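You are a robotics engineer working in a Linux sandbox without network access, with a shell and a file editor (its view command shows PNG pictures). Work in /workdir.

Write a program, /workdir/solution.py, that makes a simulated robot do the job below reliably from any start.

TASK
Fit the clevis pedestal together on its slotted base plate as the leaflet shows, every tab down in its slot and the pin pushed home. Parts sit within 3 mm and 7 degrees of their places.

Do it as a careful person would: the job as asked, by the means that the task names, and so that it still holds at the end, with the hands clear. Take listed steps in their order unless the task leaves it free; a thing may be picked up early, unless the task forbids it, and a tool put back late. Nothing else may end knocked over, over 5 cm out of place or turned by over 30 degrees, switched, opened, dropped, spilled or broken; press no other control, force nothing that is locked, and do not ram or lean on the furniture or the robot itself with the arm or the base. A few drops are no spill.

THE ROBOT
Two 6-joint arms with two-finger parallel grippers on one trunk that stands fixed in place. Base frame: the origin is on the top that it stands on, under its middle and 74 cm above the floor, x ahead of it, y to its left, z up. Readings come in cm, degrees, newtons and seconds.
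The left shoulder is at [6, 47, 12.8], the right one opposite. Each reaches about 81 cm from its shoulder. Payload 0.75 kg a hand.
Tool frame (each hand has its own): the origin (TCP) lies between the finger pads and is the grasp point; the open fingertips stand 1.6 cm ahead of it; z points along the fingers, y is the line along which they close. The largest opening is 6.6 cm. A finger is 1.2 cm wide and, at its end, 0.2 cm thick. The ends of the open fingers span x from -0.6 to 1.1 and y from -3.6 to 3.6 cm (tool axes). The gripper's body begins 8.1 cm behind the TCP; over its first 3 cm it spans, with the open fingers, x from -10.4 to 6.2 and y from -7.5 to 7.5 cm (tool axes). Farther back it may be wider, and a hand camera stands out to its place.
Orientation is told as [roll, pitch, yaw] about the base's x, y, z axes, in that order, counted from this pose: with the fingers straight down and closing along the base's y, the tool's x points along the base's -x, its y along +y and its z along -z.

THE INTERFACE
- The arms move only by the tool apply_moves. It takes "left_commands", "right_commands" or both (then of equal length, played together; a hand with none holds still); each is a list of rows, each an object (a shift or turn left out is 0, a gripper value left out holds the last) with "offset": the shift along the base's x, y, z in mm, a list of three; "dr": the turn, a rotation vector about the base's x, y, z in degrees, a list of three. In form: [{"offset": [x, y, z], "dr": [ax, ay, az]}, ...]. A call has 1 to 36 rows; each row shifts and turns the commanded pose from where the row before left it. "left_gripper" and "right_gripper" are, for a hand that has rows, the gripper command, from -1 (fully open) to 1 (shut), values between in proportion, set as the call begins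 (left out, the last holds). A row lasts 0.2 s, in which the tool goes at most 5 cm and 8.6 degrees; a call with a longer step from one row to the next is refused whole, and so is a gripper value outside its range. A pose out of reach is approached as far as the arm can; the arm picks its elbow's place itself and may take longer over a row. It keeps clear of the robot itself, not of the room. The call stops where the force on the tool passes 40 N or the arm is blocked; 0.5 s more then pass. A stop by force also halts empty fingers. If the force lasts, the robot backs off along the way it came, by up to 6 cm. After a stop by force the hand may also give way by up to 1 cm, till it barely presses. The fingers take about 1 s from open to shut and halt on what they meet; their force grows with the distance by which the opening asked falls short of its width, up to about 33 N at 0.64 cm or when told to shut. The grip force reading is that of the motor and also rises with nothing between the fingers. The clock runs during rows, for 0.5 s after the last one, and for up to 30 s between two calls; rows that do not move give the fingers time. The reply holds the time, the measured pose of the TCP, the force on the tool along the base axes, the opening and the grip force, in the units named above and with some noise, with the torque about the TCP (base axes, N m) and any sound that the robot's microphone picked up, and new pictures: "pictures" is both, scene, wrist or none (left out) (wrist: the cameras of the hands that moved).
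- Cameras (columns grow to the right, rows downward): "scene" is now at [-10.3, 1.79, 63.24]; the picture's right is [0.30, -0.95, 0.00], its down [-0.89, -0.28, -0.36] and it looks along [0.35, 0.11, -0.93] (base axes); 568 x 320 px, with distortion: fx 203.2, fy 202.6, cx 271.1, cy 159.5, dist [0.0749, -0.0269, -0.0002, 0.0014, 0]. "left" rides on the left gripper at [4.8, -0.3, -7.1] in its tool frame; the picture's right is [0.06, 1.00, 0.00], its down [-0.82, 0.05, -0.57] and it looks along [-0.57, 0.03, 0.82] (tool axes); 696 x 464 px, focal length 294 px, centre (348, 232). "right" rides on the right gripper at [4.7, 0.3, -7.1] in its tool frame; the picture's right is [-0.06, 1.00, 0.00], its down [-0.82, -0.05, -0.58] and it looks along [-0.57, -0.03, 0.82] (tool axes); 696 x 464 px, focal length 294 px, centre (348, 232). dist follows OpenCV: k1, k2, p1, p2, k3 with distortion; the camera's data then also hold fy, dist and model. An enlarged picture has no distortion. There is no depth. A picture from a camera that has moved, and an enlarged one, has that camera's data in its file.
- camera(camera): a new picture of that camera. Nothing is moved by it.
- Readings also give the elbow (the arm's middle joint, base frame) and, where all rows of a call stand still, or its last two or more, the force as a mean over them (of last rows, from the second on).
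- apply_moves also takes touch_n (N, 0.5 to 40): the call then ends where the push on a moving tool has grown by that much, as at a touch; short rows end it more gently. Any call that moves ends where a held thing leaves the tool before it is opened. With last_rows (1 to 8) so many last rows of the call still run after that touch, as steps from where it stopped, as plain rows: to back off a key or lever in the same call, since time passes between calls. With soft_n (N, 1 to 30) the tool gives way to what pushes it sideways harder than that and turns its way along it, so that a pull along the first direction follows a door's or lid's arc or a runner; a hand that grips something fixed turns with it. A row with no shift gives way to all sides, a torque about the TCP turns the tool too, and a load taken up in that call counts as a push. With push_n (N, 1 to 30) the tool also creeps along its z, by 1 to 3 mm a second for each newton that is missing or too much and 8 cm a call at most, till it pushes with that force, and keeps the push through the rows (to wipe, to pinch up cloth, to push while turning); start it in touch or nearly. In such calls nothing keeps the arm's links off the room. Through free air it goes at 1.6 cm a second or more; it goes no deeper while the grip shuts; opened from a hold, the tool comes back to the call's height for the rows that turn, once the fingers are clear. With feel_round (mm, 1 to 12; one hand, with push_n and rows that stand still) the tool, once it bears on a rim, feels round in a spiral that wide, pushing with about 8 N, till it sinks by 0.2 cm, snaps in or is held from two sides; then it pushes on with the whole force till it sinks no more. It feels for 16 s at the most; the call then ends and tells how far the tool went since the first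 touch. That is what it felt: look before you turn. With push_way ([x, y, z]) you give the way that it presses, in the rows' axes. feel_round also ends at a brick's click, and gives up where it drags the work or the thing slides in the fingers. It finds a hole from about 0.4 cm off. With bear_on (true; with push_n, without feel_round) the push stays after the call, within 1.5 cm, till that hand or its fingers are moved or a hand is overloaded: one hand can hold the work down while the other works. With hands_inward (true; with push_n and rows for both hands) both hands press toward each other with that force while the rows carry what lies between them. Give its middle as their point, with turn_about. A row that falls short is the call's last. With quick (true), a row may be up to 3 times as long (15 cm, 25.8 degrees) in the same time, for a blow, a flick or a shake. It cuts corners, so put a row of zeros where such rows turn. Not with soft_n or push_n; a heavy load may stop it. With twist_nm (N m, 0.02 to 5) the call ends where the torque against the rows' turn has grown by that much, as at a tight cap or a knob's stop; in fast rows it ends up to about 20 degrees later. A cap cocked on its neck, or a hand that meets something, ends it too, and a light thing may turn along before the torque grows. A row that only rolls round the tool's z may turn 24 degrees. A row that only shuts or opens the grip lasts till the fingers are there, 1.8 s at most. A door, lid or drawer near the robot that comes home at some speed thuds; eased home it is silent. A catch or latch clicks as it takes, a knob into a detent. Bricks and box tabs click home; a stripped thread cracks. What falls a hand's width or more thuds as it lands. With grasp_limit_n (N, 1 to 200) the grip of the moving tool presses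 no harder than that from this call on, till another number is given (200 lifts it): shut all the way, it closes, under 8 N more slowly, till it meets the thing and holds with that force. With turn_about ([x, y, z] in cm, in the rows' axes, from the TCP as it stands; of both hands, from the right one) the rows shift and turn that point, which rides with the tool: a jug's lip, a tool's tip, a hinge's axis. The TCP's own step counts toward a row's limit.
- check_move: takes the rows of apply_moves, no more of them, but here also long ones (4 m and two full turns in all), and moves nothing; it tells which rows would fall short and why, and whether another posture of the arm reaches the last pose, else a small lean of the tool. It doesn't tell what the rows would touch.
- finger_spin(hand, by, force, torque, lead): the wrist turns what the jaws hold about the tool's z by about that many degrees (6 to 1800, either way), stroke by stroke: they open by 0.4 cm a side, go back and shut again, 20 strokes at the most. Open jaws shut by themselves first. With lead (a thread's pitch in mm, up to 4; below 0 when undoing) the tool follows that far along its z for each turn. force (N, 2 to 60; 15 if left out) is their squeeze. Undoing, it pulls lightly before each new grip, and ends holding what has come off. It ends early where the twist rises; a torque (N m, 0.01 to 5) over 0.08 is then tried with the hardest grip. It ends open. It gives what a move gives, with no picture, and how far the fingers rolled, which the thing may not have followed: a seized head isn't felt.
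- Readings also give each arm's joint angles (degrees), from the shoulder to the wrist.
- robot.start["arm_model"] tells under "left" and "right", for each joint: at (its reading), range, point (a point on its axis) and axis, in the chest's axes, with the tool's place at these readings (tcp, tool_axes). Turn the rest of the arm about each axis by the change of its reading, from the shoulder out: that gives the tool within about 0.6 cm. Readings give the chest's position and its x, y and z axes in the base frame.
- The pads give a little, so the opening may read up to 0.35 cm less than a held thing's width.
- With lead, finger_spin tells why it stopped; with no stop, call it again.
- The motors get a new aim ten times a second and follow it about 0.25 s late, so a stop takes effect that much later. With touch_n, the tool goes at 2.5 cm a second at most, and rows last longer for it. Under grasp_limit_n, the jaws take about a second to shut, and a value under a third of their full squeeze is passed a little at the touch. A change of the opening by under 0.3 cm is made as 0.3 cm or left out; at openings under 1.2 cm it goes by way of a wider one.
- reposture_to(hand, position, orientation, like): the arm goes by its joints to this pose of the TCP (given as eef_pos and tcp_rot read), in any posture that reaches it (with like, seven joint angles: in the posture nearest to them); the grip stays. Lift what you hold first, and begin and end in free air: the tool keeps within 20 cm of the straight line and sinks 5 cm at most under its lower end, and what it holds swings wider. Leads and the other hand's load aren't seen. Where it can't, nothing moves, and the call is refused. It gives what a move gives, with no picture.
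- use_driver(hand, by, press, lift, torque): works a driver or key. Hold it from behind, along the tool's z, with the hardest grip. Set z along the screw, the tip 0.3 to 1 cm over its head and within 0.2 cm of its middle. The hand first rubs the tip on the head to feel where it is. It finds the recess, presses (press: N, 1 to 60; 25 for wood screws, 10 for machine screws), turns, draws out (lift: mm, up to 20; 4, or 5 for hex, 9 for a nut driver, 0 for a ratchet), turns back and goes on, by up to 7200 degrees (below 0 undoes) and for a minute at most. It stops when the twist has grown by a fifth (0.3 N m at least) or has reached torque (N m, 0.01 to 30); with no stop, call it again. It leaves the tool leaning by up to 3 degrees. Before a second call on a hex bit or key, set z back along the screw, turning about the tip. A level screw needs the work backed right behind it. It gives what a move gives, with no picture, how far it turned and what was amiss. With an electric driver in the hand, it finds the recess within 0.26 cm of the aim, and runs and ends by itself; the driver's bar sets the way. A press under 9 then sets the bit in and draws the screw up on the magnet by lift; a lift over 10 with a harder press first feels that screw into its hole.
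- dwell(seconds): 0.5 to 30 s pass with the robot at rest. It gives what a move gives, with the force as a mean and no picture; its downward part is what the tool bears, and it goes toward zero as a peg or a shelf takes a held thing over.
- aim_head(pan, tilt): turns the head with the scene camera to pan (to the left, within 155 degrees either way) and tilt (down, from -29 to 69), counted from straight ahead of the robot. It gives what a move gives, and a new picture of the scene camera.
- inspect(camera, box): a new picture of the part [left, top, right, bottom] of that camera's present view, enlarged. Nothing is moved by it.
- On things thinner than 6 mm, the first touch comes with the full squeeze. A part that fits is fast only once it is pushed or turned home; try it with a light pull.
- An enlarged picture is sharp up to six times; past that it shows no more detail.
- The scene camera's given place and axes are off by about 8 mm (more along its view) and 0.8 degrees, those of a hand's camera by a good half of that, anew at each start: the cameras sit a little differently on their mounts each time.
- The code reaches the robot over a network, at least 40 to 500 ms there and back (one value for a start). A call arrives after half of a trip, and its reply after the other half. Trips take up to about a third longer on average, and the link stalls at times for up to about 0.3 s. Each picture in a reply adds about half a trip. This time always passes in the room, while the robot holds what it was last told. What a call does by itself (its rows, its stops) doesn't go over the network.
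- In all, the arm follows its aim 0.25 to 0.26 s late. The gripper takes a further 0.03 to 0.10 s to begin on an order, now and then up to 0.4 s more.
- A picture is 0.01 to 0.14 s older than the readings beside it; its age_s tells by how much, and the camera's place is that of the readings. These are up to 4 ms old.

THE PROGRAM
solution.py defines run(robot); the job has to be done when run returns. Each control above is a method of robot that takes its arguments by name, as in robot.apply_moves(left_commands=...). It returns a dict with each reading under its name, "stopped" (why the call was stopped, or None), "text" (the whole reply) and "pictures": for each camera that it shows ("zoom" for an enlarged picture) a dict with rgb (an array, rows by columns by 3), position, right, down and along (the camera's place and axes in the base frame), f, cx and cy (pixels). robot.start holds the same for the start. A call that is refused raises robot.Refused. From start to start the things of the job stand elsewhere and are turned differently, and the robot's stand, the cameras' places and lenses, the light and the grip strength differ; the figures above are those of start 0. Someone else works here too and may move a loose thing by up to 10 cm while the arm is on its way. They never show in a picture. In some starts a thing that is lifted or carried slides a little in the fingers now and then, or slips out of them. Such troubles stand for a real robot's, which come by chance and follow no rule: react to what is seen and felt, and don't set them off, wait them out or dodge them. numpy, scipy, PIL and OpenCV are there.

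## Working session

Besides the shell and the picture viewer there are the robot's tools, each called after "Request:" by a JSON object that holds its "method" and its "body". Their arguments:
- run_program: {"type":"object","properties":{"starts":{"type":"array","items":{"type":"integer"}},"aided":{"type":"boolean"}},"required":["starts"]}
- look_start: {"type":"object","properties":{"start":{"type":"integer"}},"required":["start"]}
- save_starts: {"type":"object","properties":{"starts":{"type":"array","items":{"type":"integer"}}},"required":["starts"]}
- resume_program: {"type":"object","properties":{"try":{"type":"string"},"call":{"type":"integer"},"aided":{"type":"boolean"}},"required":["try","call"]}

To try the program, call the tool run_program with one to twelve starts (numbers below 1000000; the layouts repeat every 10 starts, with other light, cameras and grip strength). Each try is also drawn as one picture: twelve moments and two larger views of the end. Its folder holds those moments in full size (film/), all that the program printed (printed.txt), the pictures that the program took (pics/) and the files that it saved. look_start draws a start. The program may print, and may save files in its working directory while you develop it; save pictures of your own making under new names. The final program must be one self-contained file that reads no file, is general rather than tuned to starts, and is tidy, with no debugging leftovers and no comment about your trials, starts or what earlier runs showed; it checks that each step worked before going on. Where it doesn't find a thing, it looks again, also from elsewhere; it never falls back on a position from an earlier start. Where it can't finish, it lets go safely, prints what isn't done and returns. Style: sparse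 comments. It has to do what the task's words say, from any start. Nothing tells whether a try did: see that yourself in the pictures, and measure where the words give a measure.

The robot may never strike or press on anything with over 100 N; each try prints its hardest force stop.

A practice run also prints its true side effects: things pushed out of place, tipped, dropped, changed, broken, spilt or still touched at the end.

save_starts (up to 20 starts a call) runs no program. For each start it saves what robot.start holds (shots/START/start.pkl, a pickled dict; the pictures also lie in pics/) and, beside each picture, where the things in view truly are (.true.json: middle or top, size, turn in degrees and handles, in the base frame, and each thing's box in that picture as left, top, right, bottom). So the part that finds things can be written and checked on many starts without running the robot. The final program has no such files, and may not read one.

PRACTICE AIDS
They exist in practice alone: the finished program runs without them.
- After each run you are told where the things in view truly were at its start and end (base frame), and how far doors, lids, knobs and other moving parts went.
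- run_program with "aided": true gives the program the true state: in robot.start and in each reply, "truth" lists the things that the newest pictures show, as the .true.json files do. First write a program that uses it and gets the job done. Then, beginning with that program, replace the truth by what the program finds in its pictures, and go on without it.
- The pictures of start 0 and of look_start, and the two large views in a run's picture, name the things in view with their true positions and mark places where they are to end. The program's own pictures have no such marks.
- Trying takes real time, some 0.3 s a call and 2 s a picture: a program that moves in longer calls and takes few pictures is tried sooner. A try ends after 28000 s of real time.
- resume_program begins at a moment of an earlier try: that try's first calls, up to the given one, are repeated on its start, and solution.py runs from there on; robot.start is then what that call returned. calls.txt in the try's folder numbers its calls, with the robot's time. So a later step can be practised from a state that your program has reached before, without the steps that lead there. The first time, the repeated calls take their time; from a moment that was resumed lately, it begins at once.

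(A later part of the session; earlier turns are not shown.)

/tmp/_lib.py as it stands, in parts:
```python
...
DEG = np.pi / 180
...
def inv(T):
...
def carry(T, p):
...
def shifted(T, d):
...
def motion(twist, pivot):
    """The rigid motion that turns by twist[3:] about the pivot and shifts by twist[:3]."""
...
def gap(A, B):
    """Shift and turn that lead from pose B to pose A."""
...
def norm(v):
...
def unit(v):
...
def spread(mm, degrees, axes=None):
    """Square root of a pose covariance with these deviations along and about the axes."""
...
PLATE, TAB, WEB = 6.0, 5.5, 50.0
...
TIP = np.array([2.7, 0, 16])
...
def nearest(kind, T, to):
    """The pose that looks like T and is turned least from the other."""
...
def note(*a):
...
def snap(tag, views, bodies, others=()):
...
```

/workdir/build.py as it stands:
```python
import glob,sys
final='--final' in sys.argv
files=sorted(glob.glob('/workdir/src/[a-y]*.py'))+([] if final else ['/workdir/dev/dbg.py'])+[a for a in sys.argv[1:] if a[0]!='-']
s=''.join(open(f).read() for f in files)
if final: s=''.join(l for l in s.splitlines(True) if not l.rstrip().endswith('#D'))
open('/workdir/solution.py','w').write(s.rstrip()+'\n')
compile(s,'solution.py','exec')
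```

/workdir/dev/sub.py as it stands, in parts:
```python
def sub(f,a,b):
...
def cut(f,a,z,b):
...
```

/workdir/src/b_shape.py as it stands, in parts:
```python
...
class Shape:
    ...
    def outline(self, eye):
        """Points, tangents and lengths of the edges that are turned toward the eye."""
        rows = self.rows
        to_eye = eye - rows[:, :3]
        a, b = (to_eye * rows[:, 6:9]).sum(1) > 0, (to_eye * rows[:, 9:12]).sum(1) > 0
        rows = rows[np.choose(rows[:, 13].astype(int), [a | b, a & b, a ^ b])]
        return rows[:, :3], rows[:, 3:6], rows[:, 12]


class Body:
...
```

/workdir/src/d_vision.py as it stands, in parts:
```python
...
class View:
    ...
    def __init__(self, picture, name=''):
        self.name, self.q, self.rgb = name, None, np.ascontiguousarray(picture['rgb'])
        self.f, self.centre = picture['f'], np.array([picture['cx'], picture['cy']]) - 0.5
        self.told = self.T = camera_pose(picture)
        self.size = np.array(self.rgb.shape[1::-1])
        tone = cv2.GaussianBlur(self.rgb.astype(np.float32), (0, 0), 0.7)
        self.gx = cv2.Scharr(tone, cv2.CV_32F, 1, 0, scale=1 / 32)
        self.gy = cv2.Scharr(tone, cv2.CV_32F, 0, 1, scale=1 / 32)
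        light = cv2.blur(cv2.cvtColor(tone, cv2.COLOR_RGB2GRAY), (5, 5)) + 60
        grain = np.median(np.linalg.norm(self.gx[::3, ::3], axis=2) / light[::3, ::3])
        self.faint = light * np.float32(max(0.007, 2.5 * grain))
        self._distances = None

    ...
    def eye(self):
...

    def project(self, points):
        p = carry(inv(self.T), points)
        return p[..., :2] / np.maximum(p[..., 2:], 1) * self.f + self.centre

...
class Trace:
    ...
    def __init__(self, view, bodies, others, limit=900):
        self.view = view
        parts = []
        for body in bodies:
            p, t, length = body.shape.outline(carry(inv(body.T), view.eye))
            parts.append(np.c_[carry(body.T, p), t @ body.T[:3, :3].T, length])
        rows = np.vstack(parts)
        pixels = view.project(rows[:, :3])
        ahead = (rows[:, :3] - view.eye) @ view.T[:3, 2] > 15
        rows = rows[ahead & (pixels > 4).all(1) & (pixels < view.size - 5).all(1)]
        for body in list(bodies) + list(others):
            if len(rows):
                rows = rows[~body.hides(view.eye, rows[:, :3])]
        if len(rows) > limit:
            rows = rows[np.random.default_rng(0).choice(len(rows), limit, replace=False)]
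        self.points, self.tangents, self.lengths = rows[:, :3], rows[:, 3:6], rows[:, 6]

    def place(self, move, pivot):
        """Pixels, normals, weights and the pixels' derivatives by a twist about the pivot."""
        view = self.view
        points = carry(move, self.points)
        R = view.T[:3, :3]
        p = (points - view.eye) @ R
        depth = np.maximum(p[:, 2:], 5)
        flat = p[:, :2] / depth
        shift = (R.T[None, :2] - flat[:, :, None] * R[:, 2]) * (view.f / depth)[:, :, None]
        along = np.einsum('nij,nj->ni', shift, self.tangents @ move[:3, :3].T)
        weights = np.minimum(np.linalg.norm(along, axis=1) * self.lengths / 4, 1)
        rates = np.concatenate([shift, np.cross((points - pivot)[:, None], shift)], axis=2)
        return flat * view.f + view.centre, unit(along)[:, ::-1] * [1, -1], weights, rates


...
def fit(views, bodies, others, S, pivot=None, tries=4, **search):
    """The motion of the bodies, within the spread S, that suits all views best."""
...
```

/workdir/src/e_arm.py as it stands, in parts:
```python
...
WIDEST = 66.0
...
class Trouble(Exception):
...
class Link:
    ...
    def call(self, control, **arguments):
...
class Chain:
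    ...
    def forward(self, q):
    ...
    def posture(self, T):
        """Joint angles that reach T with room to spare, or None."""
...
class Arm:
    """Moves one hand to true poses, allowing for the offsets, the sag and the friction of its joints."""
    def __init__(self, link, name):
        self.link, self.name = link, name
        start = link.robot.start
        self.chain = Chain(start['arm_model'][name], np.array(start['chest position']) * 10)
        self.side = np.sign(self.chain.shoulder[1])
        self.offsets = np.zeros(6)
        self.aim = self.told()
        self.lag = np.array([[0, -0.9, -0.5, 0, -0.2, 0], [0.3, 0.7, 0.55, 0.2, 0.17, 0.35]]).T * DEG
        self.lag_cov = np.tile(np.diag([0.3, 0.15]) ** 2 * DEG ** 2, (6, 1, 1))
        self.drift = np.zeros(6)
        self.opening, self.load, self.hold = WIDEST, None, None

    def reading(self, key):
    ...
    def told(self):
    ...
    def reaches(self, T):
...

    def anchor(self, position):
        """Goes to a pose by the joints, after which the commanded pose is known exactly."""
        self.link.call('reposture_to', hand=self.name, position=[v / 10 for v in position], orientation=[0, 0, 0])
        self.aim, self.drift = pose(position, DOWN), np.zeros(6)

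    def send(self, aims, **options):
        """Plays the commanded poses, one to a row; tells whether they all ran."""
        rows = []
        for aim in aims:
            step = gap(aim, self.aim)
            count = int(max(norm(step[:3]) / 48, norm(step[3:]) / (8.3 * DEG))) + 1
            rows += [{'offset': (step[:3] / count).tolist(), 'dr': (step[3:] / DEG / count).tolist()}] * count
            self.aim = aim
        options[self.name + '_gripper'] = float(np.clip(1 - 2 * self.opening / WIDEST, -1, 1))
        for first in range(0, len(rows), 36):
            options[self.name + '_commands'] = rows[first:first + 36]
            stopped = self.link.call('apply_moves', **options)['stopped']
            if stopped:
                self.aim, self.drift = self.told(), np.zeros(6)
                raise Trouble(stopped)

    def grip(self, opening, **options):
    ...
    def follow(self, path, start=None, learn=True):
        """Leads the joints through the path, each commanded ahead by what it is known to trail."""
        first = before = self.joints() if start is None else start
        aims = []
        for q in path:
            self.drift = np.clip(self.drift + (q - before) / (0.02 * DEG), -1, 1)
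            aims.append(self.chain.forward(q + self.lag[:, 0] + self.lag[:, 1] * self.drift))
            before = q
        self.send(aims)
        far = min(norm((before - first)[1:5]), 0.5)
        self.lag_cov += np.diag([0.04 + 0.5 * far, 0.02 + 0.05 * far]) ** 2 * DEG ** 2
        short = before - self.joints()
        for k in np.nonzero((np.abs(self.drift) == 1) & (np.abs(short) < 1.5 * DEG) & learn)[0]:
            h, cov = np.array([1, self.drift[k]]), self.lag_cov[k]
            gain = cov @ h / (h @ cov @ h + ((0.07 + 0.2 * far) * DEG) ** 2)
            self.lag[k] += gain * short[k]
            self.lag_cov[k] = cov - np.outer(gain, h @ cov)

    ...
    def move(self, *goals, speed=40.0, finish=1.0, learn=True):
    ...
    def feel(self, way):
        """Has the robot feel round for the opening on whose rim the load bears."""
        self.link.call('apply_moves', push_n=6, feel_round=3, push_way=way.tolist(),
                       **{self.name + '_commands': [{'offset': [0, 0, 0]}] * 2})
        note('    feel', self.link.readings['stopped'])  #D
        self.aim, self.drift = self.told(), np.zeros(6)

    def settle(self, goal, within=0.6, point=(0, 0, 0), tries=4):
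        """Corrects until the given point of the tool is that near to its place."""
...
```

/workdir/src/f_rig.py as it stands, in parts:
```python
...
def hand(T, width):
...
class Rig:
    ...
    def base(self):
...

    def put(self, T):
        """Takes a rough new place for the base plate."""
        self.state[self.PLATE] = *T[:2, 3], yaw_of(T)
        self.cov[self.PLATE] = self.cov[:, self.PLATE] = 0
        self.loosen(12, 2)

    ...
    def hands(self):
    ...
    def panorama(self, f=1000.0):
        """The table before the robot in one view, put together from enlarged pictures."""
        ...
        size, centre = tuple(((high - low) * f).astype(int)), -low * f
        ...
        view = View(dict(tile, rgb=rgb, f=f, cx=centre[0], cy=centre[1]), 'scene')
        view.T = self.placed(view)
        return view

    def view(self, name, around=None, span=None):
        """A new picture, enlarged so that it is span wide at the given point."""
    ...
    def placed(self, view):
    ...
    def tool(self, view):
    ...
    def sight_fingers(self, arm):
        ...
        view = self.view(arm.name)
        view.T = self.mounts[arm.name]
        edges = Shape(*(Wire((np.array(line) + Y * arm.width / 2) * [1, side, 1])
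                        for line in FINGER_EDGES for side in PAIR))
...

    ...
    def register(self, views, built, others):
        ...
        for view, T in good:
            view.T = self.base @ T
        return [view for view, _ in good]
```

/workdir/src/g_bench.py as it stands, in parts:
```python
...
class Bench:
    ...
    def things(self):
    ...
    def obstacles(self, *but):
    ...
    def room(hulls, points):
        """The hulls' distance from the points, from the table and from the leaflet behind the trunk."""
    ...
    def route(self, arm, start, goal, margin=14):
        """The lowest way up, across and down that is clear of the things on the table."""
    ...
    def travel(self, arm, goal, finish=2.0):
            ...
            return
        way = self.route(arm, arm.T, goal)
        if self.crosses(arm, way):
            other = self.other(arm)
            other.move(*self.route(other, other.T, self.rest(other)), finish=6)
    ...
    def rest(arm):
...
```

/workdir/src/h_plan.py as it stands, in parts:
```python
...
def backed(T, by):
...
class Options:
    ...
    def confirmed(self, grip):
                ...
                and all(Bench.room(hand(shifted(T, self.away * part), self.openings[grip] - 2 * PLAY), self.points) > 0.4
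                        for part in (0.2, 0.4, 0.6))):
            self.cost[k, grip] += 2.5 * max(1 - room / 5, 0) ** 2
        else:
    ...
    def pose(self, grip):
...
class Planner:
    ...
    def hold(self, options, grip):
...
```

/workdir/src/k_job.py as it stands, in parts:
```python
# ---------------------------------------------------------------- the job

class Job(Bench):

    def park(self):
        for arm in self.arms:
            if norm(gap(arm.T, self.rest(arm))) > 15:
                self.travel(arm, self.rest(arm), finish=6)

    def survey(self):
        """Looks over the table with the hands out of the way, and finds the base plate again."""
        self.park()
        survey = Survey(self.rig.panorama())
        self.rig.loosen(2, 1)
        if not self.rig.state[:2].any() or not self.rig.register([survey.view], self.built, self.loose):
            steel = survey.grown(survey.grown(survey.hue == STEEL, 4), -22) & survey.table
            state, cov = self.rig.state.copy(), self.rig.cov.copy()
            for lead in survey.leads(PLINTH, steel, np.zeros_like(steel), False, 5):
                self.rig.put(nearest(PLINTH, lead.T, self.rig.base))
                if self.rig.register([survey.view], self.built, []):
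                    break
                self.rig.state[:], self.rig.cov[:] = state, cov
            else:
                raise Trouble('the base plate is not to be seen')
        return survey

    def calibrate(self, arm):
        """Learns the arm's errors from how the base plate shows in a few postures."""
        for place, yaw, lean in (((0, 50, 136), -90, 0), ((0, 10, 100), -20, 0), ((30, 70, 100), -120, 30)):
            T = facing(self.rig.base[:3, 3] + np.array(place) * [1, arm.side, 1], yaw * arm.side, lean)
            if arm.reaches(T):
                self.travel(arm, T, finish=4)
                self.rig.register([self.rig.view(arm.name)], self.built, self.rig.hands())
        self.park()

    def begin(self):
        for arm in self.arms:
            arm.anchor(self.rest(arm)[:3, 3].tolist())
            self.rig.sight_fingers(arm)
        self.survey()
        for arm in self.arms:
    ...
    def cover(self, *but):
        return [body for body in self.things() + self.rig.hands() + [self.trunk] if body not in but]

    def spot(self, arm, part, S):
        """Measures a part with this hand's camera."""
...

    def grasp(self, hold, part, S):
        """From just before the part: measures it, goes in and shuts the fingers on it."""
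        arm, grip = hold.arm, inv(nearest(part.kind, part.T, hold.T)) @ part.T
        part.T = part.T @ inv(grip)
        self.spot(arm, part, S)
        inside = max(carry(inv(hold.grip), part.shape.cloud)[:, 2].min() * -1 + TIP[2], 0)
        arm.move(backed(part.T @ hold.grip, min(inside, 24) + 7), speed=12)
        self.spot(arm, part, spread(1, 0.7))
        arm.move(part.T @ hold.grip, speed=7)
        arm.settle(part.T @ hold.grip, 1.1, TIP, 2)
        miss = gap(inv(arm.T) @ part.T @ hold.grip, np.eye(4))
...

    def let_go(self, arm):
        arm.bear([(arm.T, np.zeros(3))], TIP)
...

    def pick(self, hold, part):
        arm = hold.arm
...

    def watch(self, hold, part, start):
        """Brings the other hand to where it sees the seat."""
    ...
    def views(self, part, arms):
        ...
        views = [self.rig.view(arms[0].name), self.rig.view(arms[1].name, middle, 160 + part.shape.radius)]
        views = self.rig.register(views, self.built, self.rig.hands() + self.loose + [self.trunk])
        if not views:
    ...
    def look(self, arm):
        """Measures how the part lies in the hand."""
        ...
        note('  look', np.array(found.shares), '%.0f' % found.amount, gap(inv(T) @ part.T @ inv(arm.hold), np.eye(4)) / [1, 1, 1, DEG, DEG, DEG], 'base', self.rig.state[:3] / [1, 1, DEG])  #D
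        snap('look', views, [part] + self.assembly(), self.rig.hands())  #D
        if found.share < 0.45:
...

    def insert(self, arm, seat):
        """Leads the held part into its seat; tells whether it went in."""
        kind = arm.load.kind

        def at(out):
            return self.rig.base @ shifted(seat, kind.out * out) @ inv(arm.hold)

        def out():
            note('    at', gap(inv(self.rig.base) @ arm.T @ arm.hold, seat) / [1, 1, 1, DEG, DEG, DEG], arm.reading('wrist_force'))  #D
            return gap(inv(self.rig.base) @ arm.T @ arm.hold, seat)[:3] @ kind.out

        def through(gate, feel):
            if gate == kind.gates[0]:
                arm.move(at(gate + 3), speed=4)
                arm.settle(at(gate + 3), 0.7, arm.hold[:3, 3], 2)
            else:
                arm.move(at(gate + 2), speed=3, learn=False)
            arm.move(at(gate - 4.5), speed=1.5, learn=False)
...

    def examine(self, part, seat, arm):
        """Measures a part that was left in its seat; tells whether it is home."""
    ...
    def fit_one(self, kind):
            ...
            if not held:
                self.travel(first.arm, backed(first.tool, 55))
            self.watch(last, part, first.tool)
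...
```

```bash
cd /workdir
python - <<'E'
exec(open('/workdir/dev/sub.py').read())
cut('e_arm.py',"    def anchor(","    def send(",'''    def allowed(self, T, opening):
        """Whether the robot lets fingers that are so far open come this near to the arm's own foot."""
        inward = (self.chain.shoulder - T[:3, 3]) * [1, 1, 0]
        if norm(inward) > 200:
            return True
        wider = T[:3, 1] * np.sign(T[:3, 1] @ inward) * (opening - self.width) / 2
        T = self.chain.forward(self.chain.posture(T) - self.offsets)
        T = shifted(T, wider + 3 * unit(inward))
        way = [self.aim, pose(T[:3, 3] - 60 * unit(inward) + 120 * Z, T[:3, :3]), T]
        rows = [{'offset': step[:3].tolist(), 'dr': (step[3:] / DEG).tolist()} for step in map(gap, way[1:], way)]
        return 'row 2' not in self.link.call('check_move', **{self.name + '_commands': rows})['text']

    def anchor(self):
        """Commands the present pose by the joints, where the commanded pose is not known exactly."""
        if self.adrift:
            self.aim, self.drift, self.adrift = shifted(self.told(), 5 * Z), np.zeros(6), False
            self.link.call('reposture_to', hand=self.name, position=(self.aim[:3, 3] / 10).tolist(),
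                           orientation=self.reading('tcp_rot').tolist())

    def lose_aim(self):
        self.aim, self.drift, self.adrift = self.told(), np.zeros(6), True

''')
sub('e_arm.py',"        self.aim = self.told()\n        self.lag =","        self.lose_aim()\n        self.lag =")
sub('e_arm.py',"        self.drift = np.zeros(6)\n        self.opening","        self.opening")
sub('e_arm.py',"                self.aim, self.drift = self.told(), np.zeros(6)\n","                self.lose_aim()\n")
sub('e_arm.py',"['stopped'])  #D\n        self.aim, self.drift = self.told(), np.zeros(6)\n","['text'].split('head pan')[1][20:].strip().replace('\\n', ' '))  #D\n        self.lose_aim()\n")
sub('e_arm.py',"& learn)[0]","& learn & (not self.adrift))[0]")
sub('g_bench.py',"""            return
        way = self.route(arm, arm.T, goal)
""","""            return
        arm.anchor()
        way = self.route(arm, arm.T, goal)
""")
sub('k_job.py',"            arm.anchor(self.rest(arm)[:3, 3].tolist())\n","            self.travel(arm, self.rest(arm), finish=6)\n")
sub('h_plan.py',"for part in (0.2, 0.4, 0.6))):","for part in (0.2, 0.4, 0.6))\n                and self.arm.allowed(T, min(self.openings[grip], WIDEST))):")
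# vision
sub('b_shape.py','''        to_eye = eye - rows[:, :3]
        a, b = (to_eye * rows[:, 6:9]).sum(1) > 0, (to_eye * rows[:, 9:12]).sum(1) > 0
        rows = rows[np.choose(rows[:, 13].astype(int), [a | b, a & b, a ^ b])]
''','''        to_eye = unit(eye - rows[:, :3])
        a, b = (to_eye * rows[:, 6:9]).sum(1), (to_eye * rows[:, 9:12]).sum(1)
        rows = rows[np.choose(rows[:, 13].astype(int), [np.maximum(a, b) > 0.05, np.minimum(a, b) > 0.05, a * b < 0])]
''')
sub('d_vision.py','''        self.points, self.tangents, self.lengths = rows[:, :3], rows[:, 3:6], rows[:, 6]
''','''        self.points, self.tangents = rows[:, :3], rows[:, 3:6]
        along = view.project(self.points + self.tangents * rows[:, 6:]) - view.project(self.points)
        self.weights = np.minimum(np.linalg.norm(along, axis=1) / 4, 1)
''')
sub('d_vision.py',"        weights = np.minimum(np.linalg.norm(along, axis=1) * self.lengths / 4, 1)\n","")
sub('d_vision.py',"[1, -1], weights, rates","[1, -1], self.weights, rates")
cut('k_job.py',"    def spot(","    def let_go(",'''    def spot(self, arm, part, S, earlier=()):
        """Measures a part with this hand's camera; gives its pose and the views."""
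        middle = carry(part.T, part.shape.middle)
        views = [*earlier, self.rig.view(arm.name, middle, 70 + 2.6 * part.shape.radius)]
        found = fit(views, [part], self.cover(part), S, middle)
        note('  spot', np.array(found.shares), '%.0f' % found.amount, gap(found.move @ part.T, part.T) / [1, 1, 1, DEG, DEG, DEG])  #D
        snap('spot', views, [Body(part.shape, found.move @ part.T)], self.cover(part))  #D
        if len(found.shares) < len(views) or min(found.shares) < 0.5:
            part.doubted = True
            raise Trouble(f'the {part.kind.name} is not where it was')
        return found.move @ part.T, views

    def grasp(self, hold, part, S, views=()):
        """Brings the fingers to just before the part, measures it, goes in and shuts them."""
        arm, arm.opening = hold.arm, hold.opening
        near = carry(inv(hold.grip), part.shape.cloud) - TIP
        inside = -near[np.abs(near[:, 0]) < 9, 2].min(initial=0)
        T = self.spot(arm, part, S)[0] if not views else views[0]
        arm.move(backed(T @ hold.grip, inside + 25), backed(T @ hold.grip, inside + 12), speed=15)
        part.T = self.spot(arm, part, S, views[1] if views else ())[0]
        goal = part.T @ hold.grip
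        for by in [inside + 3] + [inside - 5] * int(inside > 8) + [0]:
            arm.move(backed(goal, by), speed=5)
            arm.settle(backed(goal, by), 2.2 if by else 1.2, TIP, 2)
            miss = gap(inv(arm.T) @ backed(goal, by), np.eye(4))
            if norm(miss) > 3.5:
                break
        else:
            arm.grip(0)
        note('  grasp', arm.name, '%.1f' % arm.width, arm.reading('grasp_force'), miss / [1, 1, 1, DEG, DEG, DEG])  #D
        if arm.opening or not hold.width - 4 < arm.width < hold.width + 2:
            arm.grip(hold.opening)
            arm.move(backed(arm.T, 40), speed=10)
            raise Trouble(f'the fingers missed the {part.kind.name}')
        arm.load, arm.hold = part, motion(miss * [1, 0, 1, 0, 1, 0], np.zeros(3)) @ inv(hold.grip)

''')
cut('k_job.py',"    def grasp(","        goal = part.T @ hold.grip",'''    def grasp(self, hold, part, S):
        """Measures the part from where the hand is and from just before it, goes in and shuts the fingers."""
        arm, arm.opening = hold.arm, hold.opening
        near = carry(inv(hold.grip), part.shape.cloud) - TIP
        inside = -near[np.abs(near[:, 0]) < 9, 2].min(initial=0)
        part.T = nearest(part.kind, part.T, hold.T)
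        T, views = self.spot(arm, part, S)
        arm.move(backed(T @ hold.grip, inside + 28), backed(T @ hold.grip, inside + 12), speed=15)
        part.T = self.spot(arm, part, S, views)[0]
''')
cut('k_job.py',"    def pick(","    def watch(",'''    def vantage(self, hold):
        """A pose before the grip and a little aside, from which the part shows more than its rim."""
        points = self.obstacles()
        for by, aside in product((60, 85, 110), (35, -35, 0)):
            T = hold.tool @ pose((0, aside * np.sign(hold.tool[:3, 1] @ (hold.T[:3, 3] - hold.arm.chain.shoulder)), -by))
            if hold.arm.reaches(T) and self.room(hand(T, WIDEST), points) > 10:
                return T
        return backed(hold.tool, 35)

    def pick(self, hold, part):
        arm, arm.opening = hold.arm, WIDEST
        self.travel(arm, self.vantage(hold), finish=4)
        self.grasp(hold, part, spread((4, 4, 2), (1, 1, 3)))
        arm.move(shifted(arm.T, 22 * Z), speed=5, finish=4)

    def hand_over(self, giving, taking, part):
        giver, taker = giving.arm, taking.arm
        taker.opening = WIDEST
        for arm, T in ((taker, self.vantage(taking)), (giver, backed(giving.tool, 50)), (taker, self.vantage(taking))):
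            self.travel(arm, T)
        giver.move(giving.tool, speed=15)
        part.T = giver.T @ giver.hold
        self.grasp(taking, part, spread((5, 3, 5), (2, 7, 2), giver.T))
        self.let_go(giver)

''')
sub('k_job.py',"self.travel(first.arm, backed(first.tool, 55))","first.arm.opening = WIDEST\n                self.travel(first.arm, self.vantage(first), finish=4)")
# the hands as they stood belong to the view
sub('d_vision.py',"self.name, self.q, self.rgb = name, None,","self.name, self.q, self.hands, self.rgb = name, None, [],")
sub('d_vision.py',"for body in list(bodies) + list(others):","for body in [*bodies, *view.hands, *others]:")
sub('f_rig.py',"        view.T = self.placed(view)\n        return view\n\n    def placed","        view.T, view.hands = self.placed(view), self.hands()\n        return view\n\n    def placed")
sub('f_rig.py',"            view.T = self.placed(view)\n            pivot","            view.put(self.placed(view))\n            pivot")
sub('f_rig.py',"            view.T = self.base @ T\n","            view.put(self.base @ T)\n")
sub('f_rig.py',"        view.T = self.mounts[arm.name]\n","        view.T, view.hands = self.mounts[arm.name], []\n")
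sub('d_vision.py','''    def project(self''','''    def put(self, T):
        self.hands = [Body(body.shape, T @ inv(self.T) @ body.T) for body in self.hands]
        self.T = T

    def project(self''')
s=open('src/k_job.py').read().replace("self.things() + self.rig.hands() + ","self.things() + ").replace("self.rig.hands() + self.loose","self.loose").replace(", self.rig.hands())  #D",")  #D").replace("self.built, self.rig.hands())","self.built, [])"); open('src/k_job.py','w').write(s)
cut('k_job.py',"    def insert(","    def examine(",'''    def insert(self, arm, seat):
        """Leads the held part into its seat; tells whether it went in."""
        kind = arm.load.kind
        entry = Entry(self.rig, arm, seat)
        self.travel(arm, entry.at(kind.gates[0] + 16))
        for attempt in range(5):
            self.look(arm)
            home = entry.at(kind.short)
            if self.room(hand(home, arm.width), self.obstacles(arm.load)) < -0.5 or not arm.reaches(home):
                raise Trouble(f'the {kind.name} has slid too far in the fingers')
            entry.line_up()
            if all(entry.through(gate, attempt > 0 and gate == TAB) for gate in kind.gates) and entry.finish():
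                return True
            entry.withdraw()
        return False

''')
sub('k_job.py',"# ---------------------------------------------------------------- the job\n",'''# ---------------------------------------------------------------- the job

class Entry:
    """The way of a held part into its seat."""

    def __init__(self, rig, arm, seat):
        self.rig, self.arm, self.seat, self.kind = rig, arm, seat, arm.load.kind
        self.nose = carry(inv(seat), seat[:3, 3] - self.kind.out * (self.kind.gates[0] if self.kind.short else TAB))

    @property
    def outward(self):
        return self.rig.base[:3, :3] @ self.kind.out

    def at(self, out):
        return self.rig.base @ shifted(self.seat, self.kind.out * out) @ inv(self.arm.hold)

    def error(self):
        """How far out the part's leading end is, and how far aside."""
        T, home = self.arm.T @ self.arm.hold, self.rig.base @ self.seat
        note('    at', gap(inv(self.rig.base) @ T, self.seat) / [1, 1, 1, DEG, DEG, DEG], self.arm.reading('wrist_force'))  #D
        shift = carry(T, self.nose) - carry(home, self.nose)
        return shift @ self.outward, norm(np.cross(shift, self.outward))

    def line_up(self):
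        """Comes up to the first opening in steps that all go one way, so that the joints' lag gets known."""
        gate = self.kind.gates[0]
        for out in (10, 7, 5, 4, 3.2, 2.5, 1.8):
            self.arm.move(self.at(gate + out), speed=2, finish=0.5)
            if self.error()[1] < 0.6 and out < 6:
                break

    def through(self, gate, feel):
        arm = self.arm
        if gate < self.kind.gates[0]:
            arm.move(self.at(gate + 2), speed=3, learn=False)
        for beyond in (4, 7, 10):
            arm.move(self.at(gate - beyond), speed=1.5, learn=False)
            if self.error()[0] < gate - 2.2:
                return True
            if arm.reading('wrist_force') @ self.outward > 4:
                break
        if feel:
            arm.feel(-self.outward)
        return feel and self.error()[0] < gate - 2.2

    def finish(self):
        if not self.arm.adrift:
            self.arm.move(self.at(self.kind.short or -2), speed=2, learn=False)
        return self.error()[0] < self.kind.short + 3.3

    def withdraw(self):
        by = self.kind.gates[0] + 13 - self.error()[0]
        self.arm.move(shifted(self.arm.T, self.outward * by), speed=3, learn=False)
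        self.arm.anchor()

''')
E
python build.py
```

```text
(no output)
```

Request:
{"method": "run_program", "body": {"starts": [3,2,9], "aided": true}}

```text
start 3: the program ran to its end; ended at 591 s after 337 calls; force stops 0; side effects: none; picture: runs/018_start3/film.png
truly, at the start (base frame, cm): slotted base plate middle [14.4, 0.1, 0.3], turned 82.0 degrees; long web middle [14.0, -18.0, 3.7], turned -180.0 degrees; end gusset middle [6.0, 17.7, 3.1], turned 180.0 degrees; clevis lug middle [6.0, 26.8, 3.2], turned -180.0 degrees; long web middle [14.0, -22.5, 3.7], turned -180.0 degrees; end gusset middle [6.0, 22.2, 3.1], turned 180.0 degrees; clevis lug middle [6.0, 31.3, 3.2], turned -180.0 degrees; cross web middle [14.0, -27.0, 3.4], turned -180.0 degrees; cross web middle [14.0, -31.5, 3.4], turned -180.0 degrees; cross web middle [14.0, -36.0, 3.4], turned -180.0 degrees; threaded boss middle [24.8, 14.4, 1.0], turned 91.0 degrees; threaded boss middle [28.2, 21.5, 1.0], turned 101.0 degrees; threaded boss middle [28.6, 26.0, 1.0], turned 109.0 degrees; threaded boss middle [31.3, 31.8, 1.0], turned 77.0 degrees; top plate middle [14.6, 21.9, 2.1], turned 92.0 degrees; clevis pin middle [15.0, 34.0, 2.2], turned 90.0 degrees
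truly, at the end (base frame, cm): slotted base plate middle [14.4, 0.1, 0.3], turned 82.0 degrees; long web middle [12.7, 0.3, 3.1], turned -98.0 degrees; end gusset middle [6.0, 17.7, 3.1], turned 180.0 degrees; clevis lug middle [6.0, 26.8, 3.2], turned -180.0 degrees; long web middle [16.2, -0.2, 3.1], turned -98.0 degrees; end gusset middle [6.0, 22.2, 3.1], turned 180.0 degrees; clevis lug middle [6.0, 31.3, 3.2], turned -180.0 degrees; cross web middle [13.8, -4.4, 2.8], turned 172.0 degrees; cross web middle [14.5, 0.1, 2.8], turned 172.0 degrees; cross web middle [14.0, -36.0, 3.4], turned -180.0 degrees; threaded boss middle [24.8, 14.4, 1.0], turned 91.0 degrees; top plate middle [14.6, 21.9, 2.1], turned 92.0 degrees; clevis pin middle [15.0, 34.0, 2.2], turned 90.0 degrees; leaflet middle [-23.1, 5.9, 13.3], turned 111.0 degrees
TROUBLE 293.7 the fingers missed the cross web
TROUBLE 336.1 the fingers missed the cross web
TROUBLE 501.9 the fingers missed the cross web
TROUBLE 590.9 the fingers missed the cross web
Stopped: the fingers missed the cross web.
Not fitted: 1 x cross web, 2 x end gusset, 4 x threaded boss, 1 x top plate, 2 x clevis lug, 1 x clevis pin

start 2: the program ran to its end; ended at 482 s after 335 calls; force stops 0; side effects: none; picture: runs/018_start2/film.png
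truly, at the start (base frame, cm): slotted base plate middle [14.3, -4.5, 0.3], turned 88.0 degrees; long web middle [14.0, -18.0, 3.7], turned -180.0 degrees; end gusset middle [6.0, 17.7, 3.1], turned 180.0 degrees; clevis lug middle [6.0, 26.8, 3.2], turned -180.0 degrees; long web middle [14.0, -22.5, 3.7], turned -180.0 degrees; end gusset middle [6.0, 22.2, 3.1], turned 180.0 degrees; clevis lug middle [6.0, 31.3, 3.2], turned -180.0 degrees; cross web middle [14.0, -27.0, 3.4], turned -180.0 degrees; cross web middle [14.0, -31.5, 3.4], turned -180.0 degrees; cross web middle [14.0, -36.0, 3.4], turned -180.0 degrees; threaded boss middle [19.2, 8.7, 1.0], turned 89.0 degrees; threaded boss middle [26.5, 10.7, 1.0], turned 106.0 degrees; threaded boss middle [31.9, 19.2, 1.0], turned 102.0 degrees; threaded boss middle [25.5, 25.7, 1.0], turned 127.0 degrees; top plate middle [13.2, 22.1, 2.1], turned 89.0 degrees; clevis pin middle [15.0, 34.0, 2.2], turned 90.0 degrees
truly, at the end (base frame, cm): slotted base plate middle [14.2, -4.3, 0.3], turned 88.0 degrees; long web middle [12.4, -4.3, 3.1], turned -92.0 degrees; end gusset middle [6.0, 17.7, 3.1], turned 180.0 degrees; clevis lug middle [6.0, 26.8, 3.2], turned -180.0 degrees; long web middle [16.0, -4.4, 3.1], turned -92.0 degrees; end gusset middle [6.0, 22.2, 3.1], turned 180.0 degrees; clevis lug middle [6.0, 31.3, 3.2], turned -180.0 degrees; cross web middle [14.1, -8.8, 2.8], turned 178.0 degrees; cross web middle [14.2, -4.3, 2.8], turned 178.0 degrees; cross web middle [14.0, -36.0, 3.4], turned -180.0 degrees; threaded boss middle [19.2, 8.7, 1.0], turned 89.0 degrees; threaded boss middle [26.5, 10.7, 1.0], turned 106.0 degrees; threaded boss middle [31.9, 19.2, 1.0], turned 102.0 degrees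; top plate middle [13.2, 22.1, 2.1], turned 89.0 degrees; clevis pin middle [15.0, 34.0, 2.2], turned 90.0 degrees; leaflet middle [-20.9, -2.8, 13.3], turned 98.0 degrees
TROUBLE 350.9 the fingers missed the cross web
TROUBLE 396.5 the fingers missed the cross web
TROUBLE 439.1 the fingers missed the cross web
TROUBLE 482.3 the fingers missed the cross web
Stopped: the fingers missed the cross web.
Not fitted: 1 x cross web, 2 x end gusset, 4 x threaded boss, 1 x top plate, 2 x clevis lug, 1 x clevis pin

start 9: the program ran to its end; ended at 457 s after 252 calls; force stops 0; side effects: ped gusset is still touched; ped gusset does not stay where it was left; picture: runs/018_start9/film.png
truly, at the start (base frame, cm): slotted base plate middle [17.5, -1.3, 0.3], turned 76.0 degrees; long web middle [19.0, -18.0, 3.7], turned -180.0 degrees; end gusset middle [11.0, 17.7, 3.1], turned 180.0 degrees; clevis lug middle [11.0, 26.8, 3.2], turned -180.0 degrees; long web middle [19.0, -22.5, 3.7], turned -180.0 degrees; end gusset middle [11.0, 22.2, 3.1], turned 180.0 degrees; clevis lug middle [11.0, 31.3, 3.2], turned -180.0 degrees; cross web middle [19.0, -27.0, 3.4], turned -180.0 degrees; cross web middle [19.0, -31.5, 3.4], turned -180.0 degrees; cross web middle [19.0, -36.0, 3.4], turned -180.0 degrees; threaded boss middle [30.0, 17.4, 1.0], turned 71.0 degrees; threaded boss middle [34.5, 18.1, 1.0], turned 130.0 degrees; threaded boss middle [27.4, 26.9, 1.0], turned 85.0 degrees; threaded boss middle [28.8, 40.4, 1.0], turned 53.0 degrees; top plate middle [20.0, 21.5, 2.1], turned 90.0 degrees; clevis pin middle [20.0, 34.0, 2.2], turned 90.0 degrees
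truly, at the end (base frame, cm): slotted base plate middle [17.5, -1.1, 0.3], turned 75.0 degrees; long web middle [15.8, -0.7, 3.1], turned -105.0 degrees; end gusset middle [19.2, 5.4, 2.5], turned 75.0 degrees; clevis lug middle [11.0, 26.8, 3.2], turned -180.0 degrees; long web middle [19.2, -1.6, 3.1], turned -105.0 degrees; end gusset middle [15.6, -8.3, 5.1], turned -105.0 degrees; clevis lug middle [11.0, 31.3, 3.2], turned -180.0 degrees; cross web middle [16.3, -5.5, 2.8], turned 165.0 degrees; cross web middle [17.5, -1.2, 2.8], turned 165.0 degrees; cross web middle [18.6, 3.2, 2.8], turned 165.0 degrees; threaded boss middle [30.0, 17.4, 1.0], turned 71.0 degrees; threaded boss middle [34.5, 18.1, 1.0], turned 130.0 degrees; threaded boss middle [27.4, 26.9, 1.0], turned 85.0 degrees; threaded boss middle [28.8, 40.4, 1.0], turned 53.0 degrees; top plate middle [20.0, 21.5, 2.1], turned 90.0 degrees; leaflet middle [-17.8, 6.5, 13.3], turned 95.0 degrees
TROUBLE 438.5 the end gusset is not to be seen in the hand
TROUBLE 444.4 the end gusset is not to be seen in the hand
TROUBLE 450.3 the end gusset is not to be seen in the hand
TROUBLE 456.7 the end gusset is not to be seen in the hand
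Stopped: the end gusset is not to be seen in the hand.
Not fitted: 1 x end gusset, 4 x threaded boss, 1 x top plate, 2 x clevis lug, 1 x clevis pin
```

```bash
cd /workdir && ls && wc -l src/* dev/*
```

```text
build.py
dev
leaf.py
mont.py
pics
runs
shots
solution.py
src
start0
    84 src/a_geom.py
   254 src/b_shape.py
   131 src/c_parts.py
   206 src/d_vision.py
   227 src/e_arm.py
   157 src/f_rig.py
   142 src/fa_survey.py
   128 src/g_bench.py
   181 src/h_plan.py
   358 src/k_job.py
    17 dev/an1.py
    15 dev/cal1.py
    25 dev/cal2.py
    30 dev/dbg.py
    27 dev/exp_base.py
    18 dev/fing.py
    23 dev/fing2.py
    13 dev/g.py
    52 dev/geo1.py
    47 dev/geo2.py
    17 dev/geo3.py
    25 dev/geo4.py
    15 dev/hv.py
    27 dev/kin.py
    10 dev/kq.py
    28 dev/lib.py
    13 dev/lp.py
     3 dev/mounts.pkl
    15 dev/plot.py
    10 dev/pv.py
    16 dev/racks.py
    19 dev/racks2.py
     7 dev/sub.py
    10 dev/t1.py
    24 dev/t_plan.py
    24 dev/t_self.py
    14 dev/t_survey.py
    30 dev/x_hand.py
    16 dev/x_id.py
    59 dev/x_ins.py
     6 dev/x_pan.py
    17 dev/x_self.py
    19 dev/x_settle.py
  2559 total
```

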